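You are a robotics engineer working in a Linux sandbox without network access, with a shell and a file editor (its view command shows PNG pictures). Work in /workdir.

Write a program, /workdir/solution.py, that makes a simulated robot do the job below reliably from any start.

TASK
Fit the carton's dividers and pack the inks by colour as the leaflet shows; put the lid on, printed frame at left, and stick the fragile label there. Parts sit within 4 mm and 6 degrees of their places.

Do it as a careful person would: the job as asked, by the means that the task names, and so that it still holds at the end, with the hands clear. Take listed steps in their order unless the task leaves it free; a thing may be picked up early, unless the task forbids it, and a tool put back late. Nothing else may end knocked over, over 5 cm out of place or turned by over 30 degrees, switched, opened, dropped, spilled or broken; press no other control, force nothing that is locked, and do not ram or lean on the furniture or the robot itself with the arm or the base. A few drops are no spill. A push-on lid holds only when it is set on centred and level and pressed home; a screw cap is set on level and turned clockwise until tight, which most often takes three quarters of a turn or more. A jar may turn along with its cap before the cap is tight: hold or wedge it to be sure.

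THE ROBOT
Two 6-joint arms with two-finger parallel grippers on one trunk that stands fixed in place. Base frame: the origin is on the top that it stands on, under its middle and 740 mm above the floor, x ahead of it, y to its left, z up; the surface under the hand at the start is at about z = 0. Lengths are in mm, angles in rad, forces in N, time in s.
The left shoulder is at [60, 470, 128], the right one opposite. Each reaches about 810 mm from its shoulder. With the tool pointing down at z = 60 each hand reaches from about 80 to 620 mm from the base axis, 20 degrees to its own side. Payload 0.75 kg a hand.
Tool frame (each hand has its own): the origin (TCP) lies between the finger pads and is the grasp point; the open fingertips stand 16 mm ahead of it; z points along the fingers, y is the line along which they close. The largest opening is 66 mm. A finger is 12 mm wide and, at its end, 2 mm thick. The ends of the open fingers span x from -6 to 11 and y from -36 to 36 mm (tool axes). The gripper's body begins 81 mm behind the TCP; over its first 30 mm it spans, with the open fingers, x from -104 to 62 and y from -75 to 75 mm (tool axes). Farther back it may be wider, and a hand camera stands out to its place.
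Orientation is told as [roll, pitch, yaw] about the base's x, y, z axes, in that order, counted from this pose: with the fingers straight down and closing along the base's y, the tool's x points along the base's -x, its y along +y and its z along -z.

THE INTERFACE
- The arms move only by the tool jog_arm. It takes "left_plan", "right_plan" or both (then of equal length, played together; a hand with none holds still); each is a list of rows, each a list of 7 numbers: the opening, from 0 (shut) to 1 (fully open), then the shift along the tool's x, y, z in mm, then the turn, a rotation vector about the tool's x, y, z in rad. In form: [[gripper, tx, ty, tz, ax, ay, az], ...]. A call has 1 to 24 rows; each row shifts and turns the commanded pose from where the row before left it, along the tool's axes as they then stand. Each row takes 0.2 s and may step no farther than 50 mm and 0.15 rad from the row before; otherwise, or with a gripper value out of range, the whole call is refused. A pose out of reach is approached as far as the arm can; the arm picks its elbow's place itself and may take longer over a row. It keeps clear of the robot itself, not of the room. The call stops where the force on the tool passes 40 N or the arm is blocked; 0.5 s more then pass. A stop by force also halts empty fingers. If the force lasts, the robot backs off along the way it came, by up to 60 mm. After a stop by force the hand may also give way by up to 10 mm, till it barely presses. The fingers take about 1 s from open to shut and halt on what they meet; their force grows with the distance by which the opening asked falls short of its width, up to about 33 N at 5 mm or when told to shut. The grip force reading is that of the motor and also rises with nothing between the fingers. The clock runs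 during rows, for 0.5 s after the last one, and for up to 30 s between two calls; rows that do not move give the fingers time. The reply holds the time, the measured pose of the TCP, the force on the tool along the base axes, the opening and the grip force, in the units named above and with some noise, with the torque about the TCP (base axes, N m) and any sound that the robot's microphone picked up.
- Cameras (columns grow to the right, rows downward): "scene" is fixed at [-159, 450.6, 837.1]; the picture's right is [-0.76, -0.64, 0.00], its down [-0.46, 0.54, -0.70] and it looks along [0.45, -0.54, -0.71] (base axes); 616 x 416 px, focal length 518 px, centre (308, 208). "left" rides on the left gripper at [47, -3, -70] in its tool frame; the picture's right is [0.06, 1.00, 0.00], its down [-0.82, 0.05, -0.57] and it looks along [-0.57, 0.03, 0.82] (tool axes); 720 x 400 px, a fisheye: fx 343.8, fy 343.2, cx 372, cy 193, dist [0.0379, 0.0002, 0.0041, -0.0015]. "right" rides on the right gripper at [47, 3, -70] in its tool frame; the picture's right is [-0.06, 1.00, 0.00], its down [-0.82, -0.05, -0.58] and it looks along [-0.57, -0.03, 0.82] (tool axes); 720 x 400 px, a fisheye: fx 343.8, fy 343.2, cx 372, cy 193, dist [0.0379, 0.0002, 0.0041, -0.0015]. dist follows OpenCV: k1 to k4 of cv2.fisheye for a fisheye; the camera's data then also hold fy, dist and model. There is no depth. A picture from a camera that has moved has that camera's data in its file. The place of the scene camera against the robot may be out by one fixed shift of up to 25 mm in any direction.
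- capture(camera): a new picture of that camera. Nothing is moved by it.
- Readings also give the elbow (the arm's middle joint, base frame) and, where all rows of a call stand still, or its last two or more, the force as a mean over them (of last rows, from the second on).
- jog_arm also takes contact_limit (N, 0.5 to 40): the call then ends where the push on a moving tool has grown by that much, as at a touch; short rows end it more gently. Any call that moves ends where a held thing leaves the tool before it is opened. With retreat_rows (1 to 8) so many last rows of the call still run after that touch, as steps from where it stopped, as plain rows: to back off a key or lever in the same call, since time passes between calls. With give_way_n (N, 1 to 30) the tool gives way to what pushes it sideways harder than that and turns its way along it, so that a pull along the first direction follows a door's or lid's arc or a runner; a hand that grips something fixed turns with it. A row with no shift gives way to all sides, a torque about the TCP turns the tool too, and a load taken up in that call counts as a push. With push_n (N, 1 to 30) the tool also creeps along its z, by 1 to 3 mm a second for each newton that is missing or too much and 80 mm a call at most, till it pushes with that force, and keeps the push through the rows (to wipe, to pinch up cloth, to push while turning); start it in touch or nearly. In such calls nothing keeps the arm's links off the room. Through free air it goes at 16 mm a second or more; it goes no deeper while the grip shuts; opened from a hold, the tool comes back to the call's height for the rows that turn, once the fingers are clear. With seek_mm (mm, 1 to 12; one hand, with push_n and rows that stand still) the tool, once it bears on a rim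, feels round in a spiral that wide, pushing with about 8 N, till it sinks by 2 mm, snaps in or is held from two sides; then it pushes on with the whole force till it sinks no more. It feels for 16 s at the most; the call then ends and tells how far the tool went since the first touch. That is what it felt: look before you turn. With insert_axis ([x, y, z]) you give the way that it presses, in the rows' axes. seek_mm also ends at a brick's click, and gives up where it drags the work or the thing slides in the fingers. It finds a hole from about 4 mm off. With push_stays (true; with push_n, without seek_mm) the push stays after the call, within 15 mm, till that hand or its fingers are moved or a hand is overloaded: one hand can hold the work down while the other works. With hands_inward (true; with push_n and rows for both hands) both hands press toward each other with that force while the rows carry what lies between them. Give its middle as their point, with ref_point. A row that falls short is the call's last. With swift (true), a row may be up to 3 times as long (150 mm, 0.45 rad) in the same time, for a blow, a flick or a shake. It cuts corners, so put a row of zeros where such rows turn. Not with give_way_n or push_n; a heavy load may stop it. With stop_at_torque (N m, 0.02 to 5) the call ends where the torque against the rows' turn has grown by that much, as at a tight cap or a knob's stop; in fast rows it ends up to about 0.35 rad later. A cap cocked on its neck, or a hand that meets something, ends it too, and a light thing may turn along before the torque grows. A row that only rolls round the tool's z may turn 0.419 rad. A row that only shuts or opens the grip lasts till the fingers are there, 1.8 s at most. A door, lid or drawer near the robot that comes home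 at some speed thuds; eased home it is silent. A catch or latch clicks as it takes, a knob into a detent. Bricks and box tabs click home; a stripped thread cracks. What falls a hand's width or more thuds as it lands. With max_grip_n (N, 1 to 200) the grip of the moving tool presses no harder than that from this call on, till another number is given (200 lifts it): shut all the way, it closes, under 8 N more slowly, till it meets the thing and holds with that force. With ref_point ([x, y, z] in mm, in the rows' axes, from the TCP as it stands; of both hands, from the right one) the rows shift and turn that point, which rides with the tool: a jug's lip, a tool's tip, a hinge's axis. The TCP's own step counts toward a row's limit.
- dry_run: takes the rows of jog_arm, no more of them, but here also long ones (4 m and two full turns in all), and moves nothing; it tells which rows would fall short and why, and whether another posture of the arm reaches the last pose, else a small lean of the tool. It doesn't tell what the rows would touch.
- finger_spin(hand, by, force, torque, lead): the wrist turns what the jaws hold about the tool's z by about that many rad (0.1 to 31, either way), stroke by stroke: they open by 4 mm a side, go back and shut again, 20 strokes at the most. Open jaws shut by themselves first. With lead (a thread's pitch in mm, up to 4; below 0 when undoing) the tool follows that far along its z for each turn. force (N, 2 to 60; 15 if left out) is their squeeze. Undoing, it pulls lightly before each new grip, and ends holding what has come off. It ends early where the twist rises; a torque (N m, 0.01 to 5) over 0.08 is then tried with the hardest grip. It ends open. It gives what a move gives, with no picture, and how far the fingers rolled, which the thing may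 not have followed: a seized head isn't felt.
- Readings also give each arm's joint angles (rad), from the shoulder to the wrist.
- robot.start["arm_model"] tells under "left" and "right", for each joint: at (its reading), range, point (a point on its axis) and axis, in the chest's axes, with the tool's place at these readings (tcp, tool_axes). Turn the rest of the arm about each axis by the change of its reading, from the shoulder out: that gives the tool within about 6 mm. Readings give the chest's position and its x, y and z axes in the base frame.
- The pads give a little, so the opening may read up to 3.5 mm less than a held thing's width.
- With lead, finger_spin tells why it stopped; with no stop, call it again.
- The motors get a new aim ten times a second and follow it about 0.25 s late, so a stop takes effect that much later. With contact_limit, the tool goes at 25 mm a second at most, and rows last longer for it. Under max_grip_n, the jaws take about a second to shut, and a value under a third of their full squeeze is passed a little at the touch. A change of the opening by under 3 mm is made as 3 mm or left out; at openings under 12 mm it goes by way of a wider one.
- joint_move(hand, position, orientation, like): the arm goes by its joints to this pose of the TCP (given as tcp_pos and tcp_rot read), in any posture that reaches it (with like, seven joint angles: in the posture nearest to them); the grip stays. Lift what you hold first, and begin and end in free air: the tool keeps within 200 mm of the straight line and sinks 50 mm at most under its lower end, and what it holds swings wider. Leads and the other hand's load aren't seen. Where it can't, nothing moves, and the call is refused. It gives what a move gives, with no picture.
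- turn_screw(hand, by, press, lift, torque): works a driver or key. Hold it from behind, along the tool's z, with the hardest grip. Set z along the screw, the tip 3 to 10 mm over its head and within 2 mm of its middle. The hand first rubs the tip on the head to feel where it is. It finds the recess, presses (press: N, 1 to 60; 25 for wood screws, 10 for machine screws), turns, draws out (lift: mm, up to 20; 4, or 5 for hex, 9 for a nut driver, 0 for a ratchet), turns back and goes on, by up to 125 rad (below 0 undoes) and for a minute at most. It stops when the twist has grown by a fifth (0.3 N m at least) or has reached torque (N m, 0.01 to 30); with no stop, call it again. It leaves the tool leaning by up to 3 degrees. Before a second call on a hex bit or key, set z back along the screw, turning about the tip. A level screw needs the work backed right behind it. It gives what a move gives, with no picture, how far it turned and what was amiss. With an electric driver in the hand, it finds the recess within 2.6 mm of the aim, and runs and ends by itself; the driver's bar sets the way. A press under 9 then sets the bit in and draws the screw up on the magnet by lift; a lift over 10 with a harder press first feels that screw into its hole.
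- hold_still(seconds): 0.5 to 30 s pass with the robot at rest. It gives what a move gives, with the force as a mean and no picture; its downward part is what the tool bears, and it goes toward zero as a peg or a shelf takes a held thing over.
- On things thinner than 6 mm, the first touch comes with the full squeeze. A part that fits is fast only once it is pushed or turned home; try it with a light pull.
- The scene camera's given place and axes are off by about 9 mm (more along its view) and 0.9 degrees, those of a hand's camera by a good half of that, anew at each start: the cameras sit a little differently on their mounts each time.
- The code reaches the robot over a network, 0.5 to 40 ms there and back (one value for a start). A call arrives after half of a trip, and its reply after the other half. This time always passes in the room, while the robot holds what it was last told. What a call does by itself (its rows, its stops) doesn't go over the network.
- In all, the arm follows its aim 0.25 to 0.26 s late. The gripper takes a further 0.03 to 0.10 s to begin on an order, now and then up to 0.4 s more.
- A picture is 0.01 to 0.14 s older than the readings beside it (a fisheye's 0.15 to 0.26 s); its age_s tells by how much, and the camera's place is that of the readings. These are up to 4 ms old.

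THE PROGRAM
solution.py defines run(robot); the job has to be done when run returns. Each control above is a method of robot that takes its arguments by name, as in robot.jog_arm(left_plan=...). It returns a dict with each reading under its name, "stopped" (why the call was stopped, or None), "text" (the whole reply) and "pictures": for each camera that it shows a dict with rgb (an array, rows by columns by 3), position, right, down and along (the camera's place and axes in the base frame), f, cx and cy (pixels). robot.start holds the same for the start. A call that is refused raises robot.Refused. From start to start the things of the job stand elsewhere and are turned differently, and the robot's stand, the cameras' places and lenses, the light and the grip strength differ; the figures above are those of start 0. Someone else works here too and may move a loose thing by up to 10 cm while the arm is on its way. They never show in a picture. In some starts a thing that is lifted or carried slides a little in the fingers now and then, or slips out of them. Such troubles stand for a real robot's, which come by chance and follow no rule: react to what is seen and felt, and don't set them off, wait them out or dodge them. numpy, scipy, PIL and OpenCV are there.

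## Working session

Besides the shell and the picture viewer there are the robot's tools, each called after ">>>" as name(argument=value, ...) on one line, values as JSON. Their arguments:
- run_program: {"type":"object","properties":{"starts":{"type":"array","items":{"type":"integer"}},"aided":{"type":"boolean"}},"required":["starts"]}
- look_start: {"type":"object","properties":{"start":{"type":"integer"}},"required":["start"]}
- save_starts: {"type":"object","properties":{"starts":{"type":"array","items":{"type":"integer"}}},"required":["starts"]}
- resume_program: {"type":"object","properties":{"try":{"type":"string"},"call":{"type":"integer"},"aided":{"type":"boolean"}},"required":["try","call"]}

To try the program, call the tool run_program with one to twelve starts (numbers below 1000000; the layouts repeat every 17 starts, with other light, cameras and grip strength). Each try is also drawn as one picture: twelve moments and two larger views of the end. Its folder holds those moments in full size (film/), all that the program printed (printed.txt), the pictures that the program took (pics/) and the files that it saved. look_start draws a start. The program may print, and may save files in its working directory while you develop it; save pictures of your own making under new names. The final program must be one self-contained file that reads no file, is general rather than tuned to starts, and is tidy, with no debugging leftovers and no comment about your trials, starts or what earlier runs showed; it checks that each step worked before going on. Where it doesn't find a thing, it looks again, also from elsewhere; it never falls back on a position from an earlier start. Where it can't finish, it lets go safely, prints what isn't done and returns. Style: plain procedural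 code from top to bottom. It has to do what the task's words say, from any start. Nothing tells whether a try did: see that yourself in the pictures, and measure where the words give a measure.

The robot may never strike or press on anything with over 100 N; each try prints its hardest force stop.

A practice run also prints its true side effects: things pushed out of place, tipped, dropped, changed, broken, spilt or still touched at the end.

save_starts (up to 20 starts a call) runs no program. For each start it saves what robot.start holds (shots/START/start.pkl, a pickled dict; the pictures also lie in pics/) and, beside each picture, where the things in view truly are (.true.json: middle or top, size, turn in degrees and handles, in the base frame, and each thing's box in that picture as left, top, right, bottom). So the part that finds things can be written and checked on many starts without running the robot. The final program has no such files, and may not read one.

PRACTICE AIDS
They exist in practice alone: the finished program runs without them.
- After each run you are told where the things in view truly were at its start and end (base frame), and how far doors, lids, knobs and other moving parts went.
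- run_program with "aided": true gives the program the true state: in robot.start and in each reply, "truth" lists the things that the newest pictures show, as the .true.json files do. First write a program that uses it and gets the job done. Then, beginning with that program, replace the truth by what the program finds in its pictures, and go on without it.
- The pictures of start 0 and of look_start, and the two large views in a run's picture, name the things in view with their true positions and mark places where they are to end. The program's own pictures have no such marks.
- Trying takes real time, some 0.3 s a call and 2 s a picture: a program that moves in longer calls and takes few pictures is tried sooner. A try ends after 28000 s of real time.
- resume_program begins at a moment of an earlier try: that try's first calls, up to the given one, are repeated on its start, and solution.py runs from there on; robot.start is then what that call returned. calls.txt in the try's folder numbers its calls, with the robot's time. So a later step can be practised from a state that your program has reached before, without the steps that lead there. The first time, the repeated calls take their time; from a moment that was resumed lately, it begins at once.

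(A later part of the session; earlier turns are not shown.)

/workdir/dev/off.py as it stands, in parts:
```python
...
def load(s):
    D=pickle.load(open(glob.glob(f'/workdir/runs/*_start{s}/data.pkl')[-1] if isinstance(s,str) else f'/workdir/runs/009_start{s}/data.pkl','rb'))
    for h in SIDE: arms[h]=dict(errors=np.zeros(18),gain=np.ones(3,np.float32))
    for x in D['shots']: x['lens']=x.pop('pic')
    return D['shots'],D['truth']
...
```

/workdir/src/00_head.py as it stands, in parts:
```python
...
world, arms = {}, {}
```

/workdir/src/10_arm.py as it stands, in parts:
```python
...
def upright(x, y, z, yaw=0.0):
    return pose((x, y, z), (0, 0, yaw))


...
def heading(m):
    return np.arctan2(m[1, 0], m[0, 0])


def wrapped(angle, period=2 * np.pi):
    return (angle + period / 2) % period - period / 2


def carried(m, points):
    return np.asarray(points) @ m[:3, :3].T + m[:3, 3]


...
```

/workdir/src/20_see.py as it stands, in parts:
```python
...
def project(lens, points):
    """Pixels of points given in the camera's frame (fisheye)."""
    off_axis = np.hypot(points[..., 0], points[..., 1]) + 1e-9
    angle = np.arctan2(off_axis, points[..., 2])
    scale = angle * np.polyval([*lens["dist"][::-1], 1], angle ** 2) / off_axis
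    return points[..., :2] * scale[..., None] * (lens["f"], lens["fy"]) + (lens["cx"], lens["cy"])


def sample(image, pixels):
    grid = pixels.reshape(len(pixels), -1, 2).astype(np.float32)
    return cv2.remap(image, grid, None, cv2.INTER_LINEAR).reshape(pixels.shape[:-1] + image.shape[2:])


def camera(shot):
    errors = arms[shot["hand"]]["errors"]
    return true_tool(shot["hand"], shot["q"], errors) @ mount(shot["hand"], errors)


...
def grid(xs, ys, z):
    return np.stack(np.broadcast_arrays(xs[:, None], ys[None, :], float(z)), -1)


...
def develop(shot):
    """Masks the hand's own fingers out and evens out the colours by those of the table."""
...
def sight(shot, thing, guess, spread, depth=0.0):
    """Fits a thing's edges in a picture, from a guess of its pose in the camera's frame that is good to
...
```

View /workdir/view/a.png

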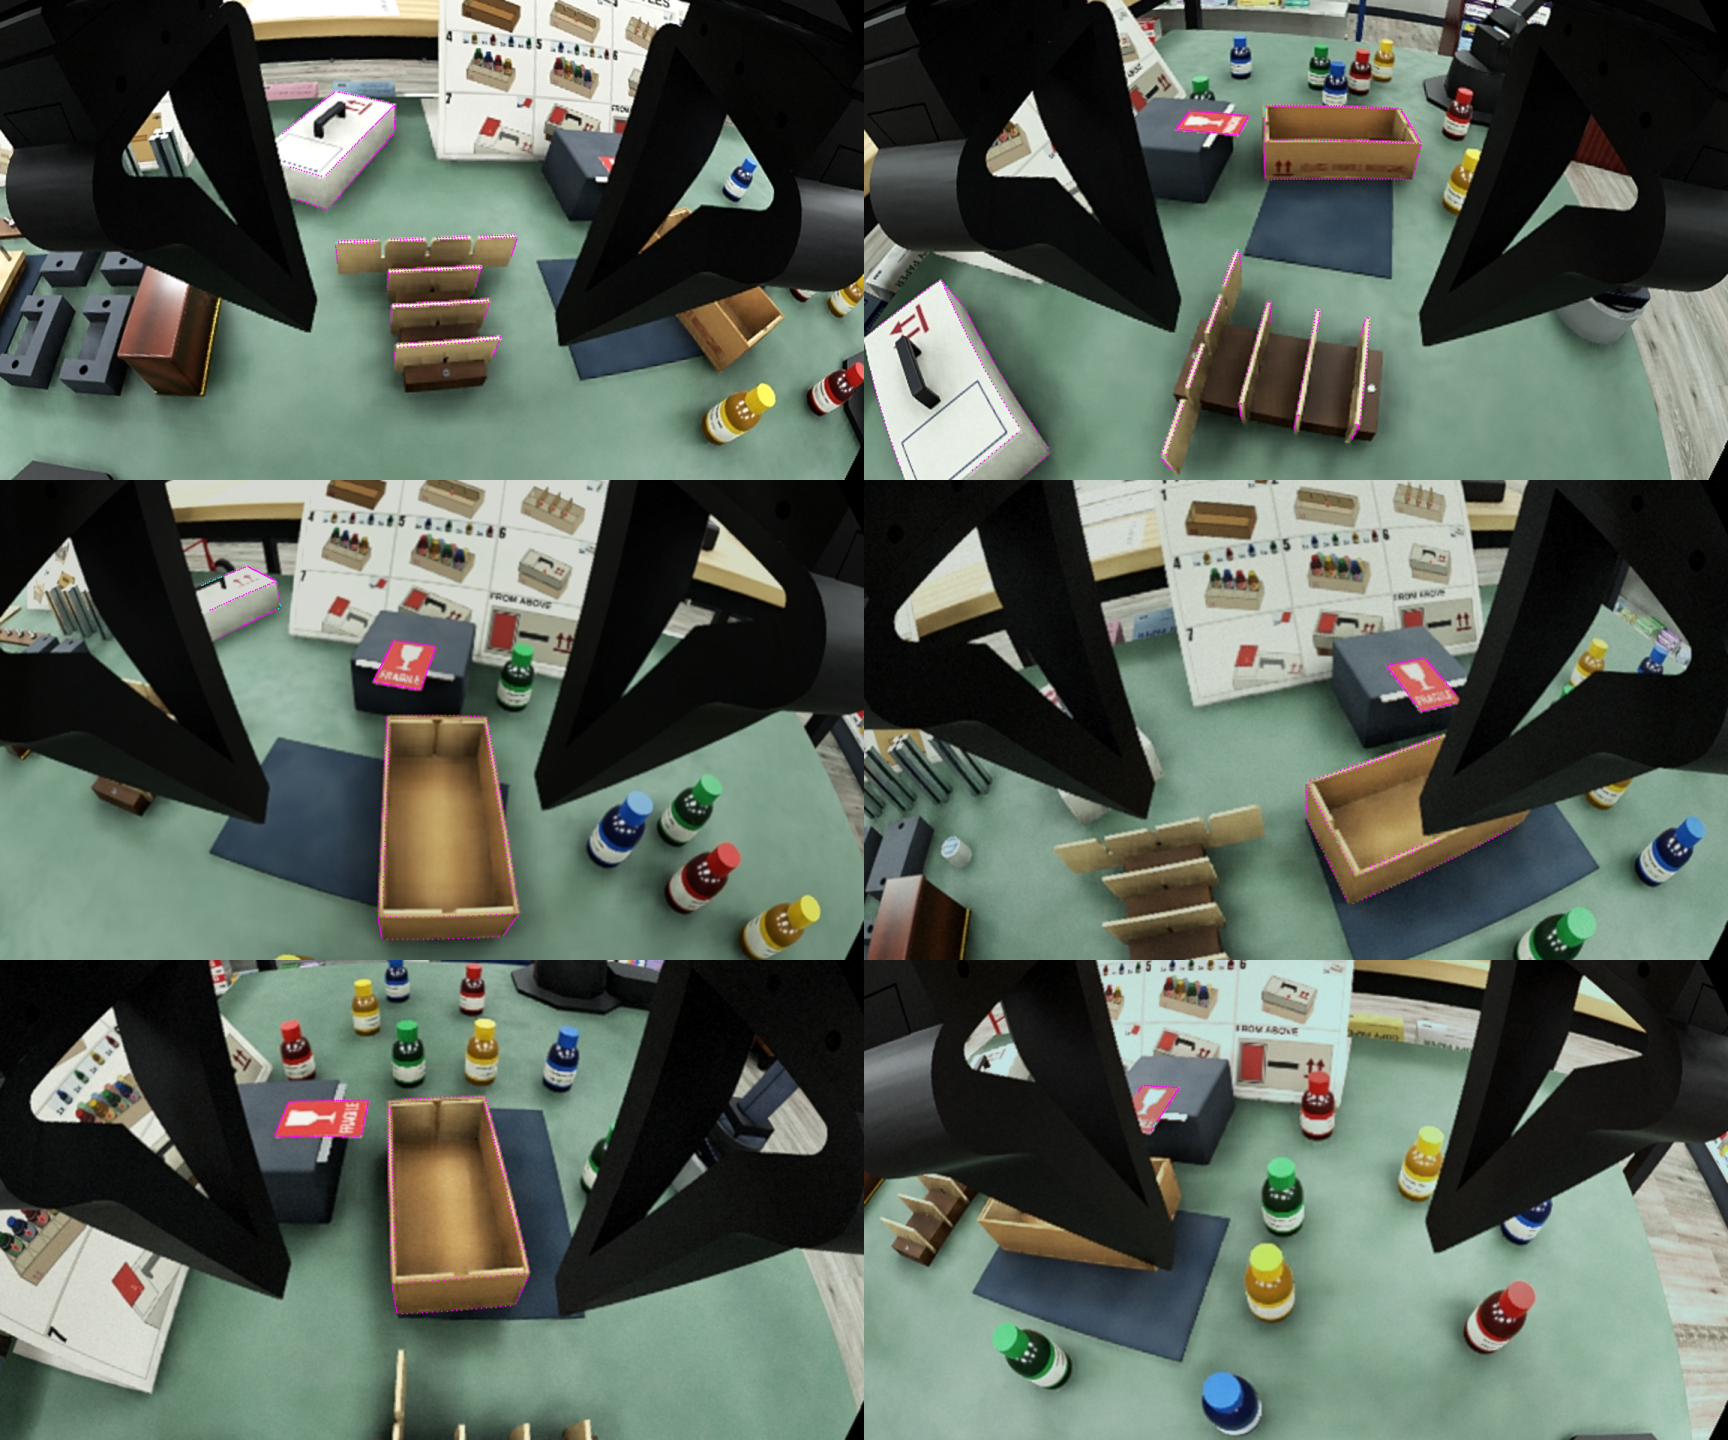

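```bash
cd /workdir/dev; cat > u3.py <<'EOF'
exec(open('/workdir/dev/off.py').read())
K=pickle.load(open('cal9.pkl','rb'));stats={c:[] for c in INK};tops=[];sides=[];bot=[];dims=[]
for s in (1,2,3,4,5,7,13,16):
    shots,T=load(s);arms.update(K[s][0]);P=K[s][1]
    for x in shots: develop(x)
    yaw=[x for x in T if x['name']=='carton lid'];L=P[2]
    if yaw and abs(wrapped(heading(L)-np.radians(yaw[0]['yaw'])))>1.5: L=L@upright(0,0,0,np.pi)
    for x in shots:
        g=sight(x,dict(kind='lid'),inv(camera(x))@L,(2,2,2,.01,.01,.01))
        if yaw and g and g['fit']>.93 and g['share']>.8 and norm(g['seen_as'][:3,3])<420:
            e=inv(g['seen_as'])[:3,3]
            X=grid(np.arange(60,-60,-.25),np.arange(-110,110,.25),50)[...,[1,0,2]]
            tops.append((s,e.round(),sample(x['image'],project(x['lens'],carried(g['seen_as'],X)))))
            if abs(e[1])>.5*norm(e):
                X=grid(np.arange(85,40,-.25),np.arange(-110,110,.25),np.sign(e[1])*5)[...,[1,2,0]]
                sides.append(sample(x['image'],project(x['lens'],carried(g['seen_as'],X))))
    off=P[0][:2,3]-[x for x in T if x['name']=='shallow carton'][0]['centre'][:2]
    for b in T:
        if 'bottle' not in b['name']: continue
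        c=b['name'].split()[0];p=upright(*(b['centre'][:2]+off),0)
        for x in shots[8:]:
            g=sight(x,dict(kind='bottle',colour=c),inv(camera(x))@p,(4,4,1,.01,.01,.01))
            if g and g['fit']>.85 and g['share']>.9 and norm(g['seen_as'][:3,3])<500:
                e=inv(g['seen_as'])[:3,3];d=e[:2]/norm(e[:2])
                u=project(x['lens'],carried(g['seen_as'],np.array([[0,0,78],[*(d*12),69]])))
                stats[c].append(cv2.cvtColor(sample(x['image'],u)[None],cv2.COLOR_RGB2HSV)[0])
                if e[2]<260 and norm(e[:2])>1.6*e[2] and norm(e)<420 and len(bot)<6:
                    t=np.array([-d[1],d[0],0]);X=np.arange(90,-10,-.25)[:,None,None]*UP+np.arange(-25,25,.25)[None,:,None]*t
                    bot.append(sample(x['image'],project(x['lens'],carried(g['seen_as'],X))))
for c,v in stats.items():
    v=np.array(v);v[...,0]=wrapped(v[...,0]-COLOURS[c][0],360)+COLOURS[c][0];print(c,len(v),'top',np.percentile(v[:,0],[2,50,98],axis=0).T.tolist().__repr__()[:0],np.percentile(v[:,0],[2,50,98],axis=0).T.ravel(),'side',np.percentile(v[:,1],[2,50,98],axis=0).T.ravel())
print([(a,b.tolist()) for a,b,_ in tops],len(sides),len(bot))
top=np.median([t[2] for t in tops],0).clip(0,255).astype(np.uint8);side=np.median(sides,0).clip(0,255).astype(np.uint8)
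for im in(top,side):
    im[::3,40::40]=(0,160,0);im[(0 if im is top else 20)::40,::3]=(0,160,0)
b=np.hstack(bot+[bot[0]*0]*5)[:,:880].clip(0,255).astype(np.uint8);b[::40,::3]=(255,0,255);b[::3,20::40]=(255,0,255)
cv2.imwrite('/workdir/view/a.png',np.vstack([top,side,b])[...,::-1])
g=np.median([t[2] for t in tops],0).sum(2)
r=g[160:320].mean(0);print('frame x',[(-110+.25*(a+r[a:b].argmin())) for a,b in((55,130),(230,310))]);r=g[:,130:240].mean(1);print('frame y',[(60-.25*(a+r[a:b].argmin())) for a,b in((50,130),(350,430))])
EOF
python3 u3.py
```

```text
red 47 top  [  1.06   3.12   6.79   0.26   0.52   0.7  174.95 208.42 247.15] side [  1.63   3.16   4.11   0.83   0.9    0.94  97.09 135.99 178.57]
green 37 top  [137.49 141.29 147.95   0.25   0.49   0.63 188.52 212.17 236.4 ] side [130.34 134.7  136.79   0.73   0.81   0.87  74.74 107.5  151.3 ]
blue 51 top  [198.29 208.4  215.88   0.27   0.58   0.71 196.99 221.03 260.11] side [216.37 218.18 219.96   0.83   0.88   0.94  99.88 137.41 171.9 ]
yellow 58 top  [ 51.41  61.84  93.7    0.19   0.55   0.68 199.24 234.55 274.51] side [ 45.23  49.67  56.27   0.82   0.88   0.94 120.55 178.56 213.9 ]
[(5, [281.0, -32.0, 293.0]), (13, [247.0, -153.0, 300.0])] 0 0
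numpy/_core/fromnumeric.py:3860: RuntimeWarning: Mean of empty slice.
  return _methods._mean(a, axis=axis, dtype=dtype,
numpy/_core/_methods.py:144: RuntimeWarning: invalid value encountered in scalar divide
  ret = ret.dtype.type(ret / rcount)
/workdir/dev/u3.py:33: RuntimeWarning: invalid value encountered in cast
  top=np.median([t[2] for t in tops],0).clip(0,255).astype(np.uint8);side=np.median(sides,0).clip(0,255).astype(np.uint8)
Traceback (most recent call last):
  File "/workdir/dev/u3.py", line 35, in <module>
    im[::3,40::40]=(0,160,0);im[(0 if im is top else 20)::40,::3]=(0,160,0)
    ~~^^^^^^^^^^^^
TypeError: 'numpy.uint8' object does not support item assignment
```

View /workdir/view/a.png

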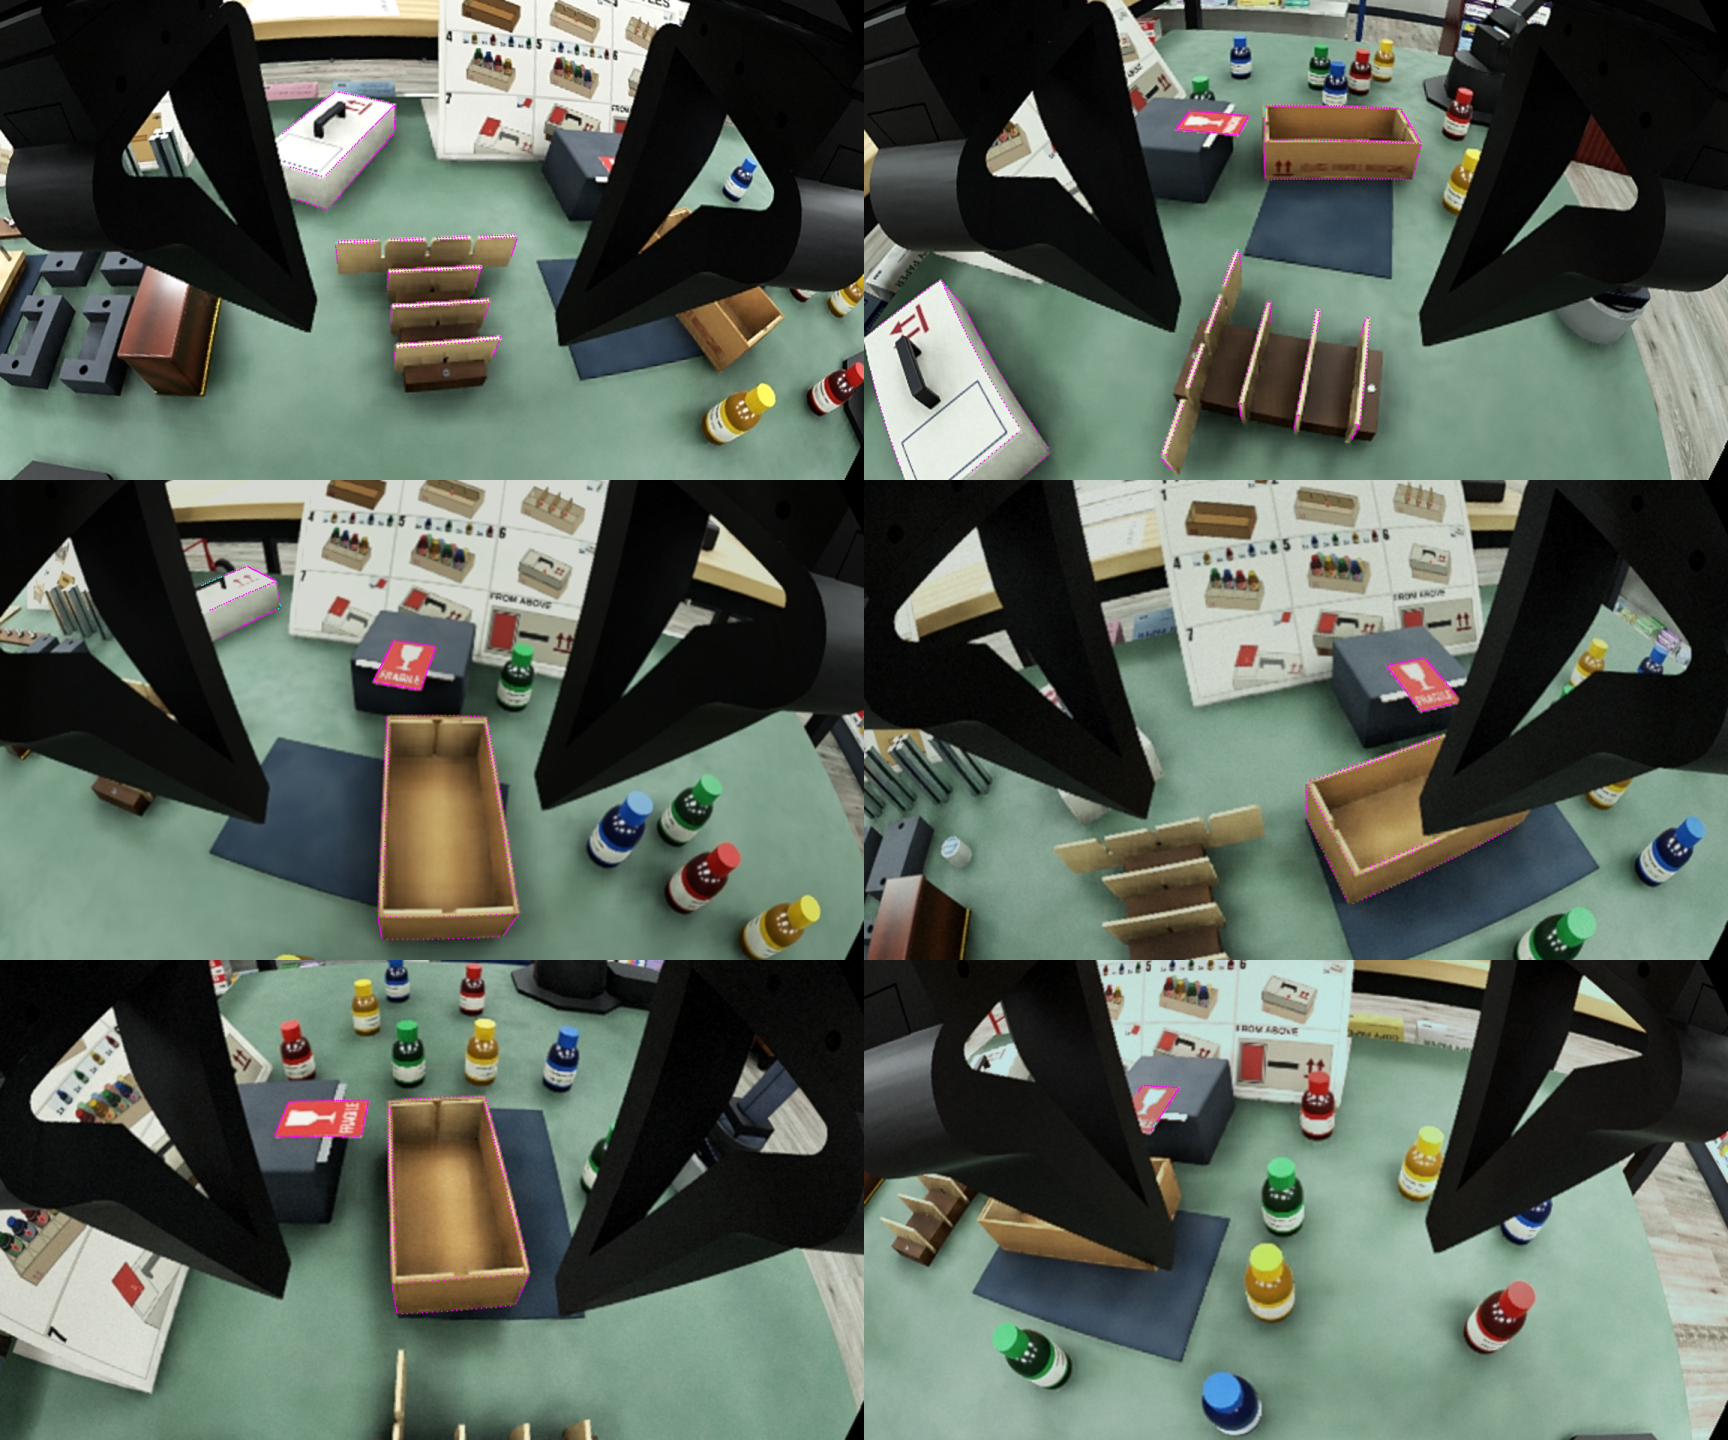

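```bash
cd /workdir/dev; sed -i "s/g\['fit'\]>.93 and g\['share'\]>.8 and norm(g\['seen_as'\]\[:3,3\])<420/g['fit']>.9 and g['share']>.7 and norm(g['seen_as'][:3,3])<560/; s/if e\[2\]<260 and norm(e\[:2\])>1.6\*e\[2\] and norm(e)<420/if norm(e[:2])>1.0*e[2] and norm(e)<480/; s/^for c,v in stats.items():/for c,v in []:/" u3.py; python3 u3.py 2>&1 | tail -5
```

```text
[(1, [173.0, 324.0, 321.0]), (2, [-276.0, -108.0, 307.0]), (3, [87.0, -423.0, 323.0]), (3, [235.0, -342.0, 276.0]), (4, [320.0, -137.0, 294.0]), (5, [428.0, 102.0, 316.0]), (5, [281.0, -32.0, 293.0]), (5, [310.0, 233.0, 271.0]), (5, [156.0, 203.0, 290.0]), (7, [-284.0, 179.0, 336.0]), (7, [-302.0, -241.0, 294.0]), (13, [247.0, -153.0, 300.0]), (13, [430.0, 41.0, 284.0]), (16, [-297.0, 164.0, 327.0])] 4 6
frame x [np.float64(-93.5), np.float64(-39.0)]
frame y [np.float64(41.0), np.float64(-41.0)]
```

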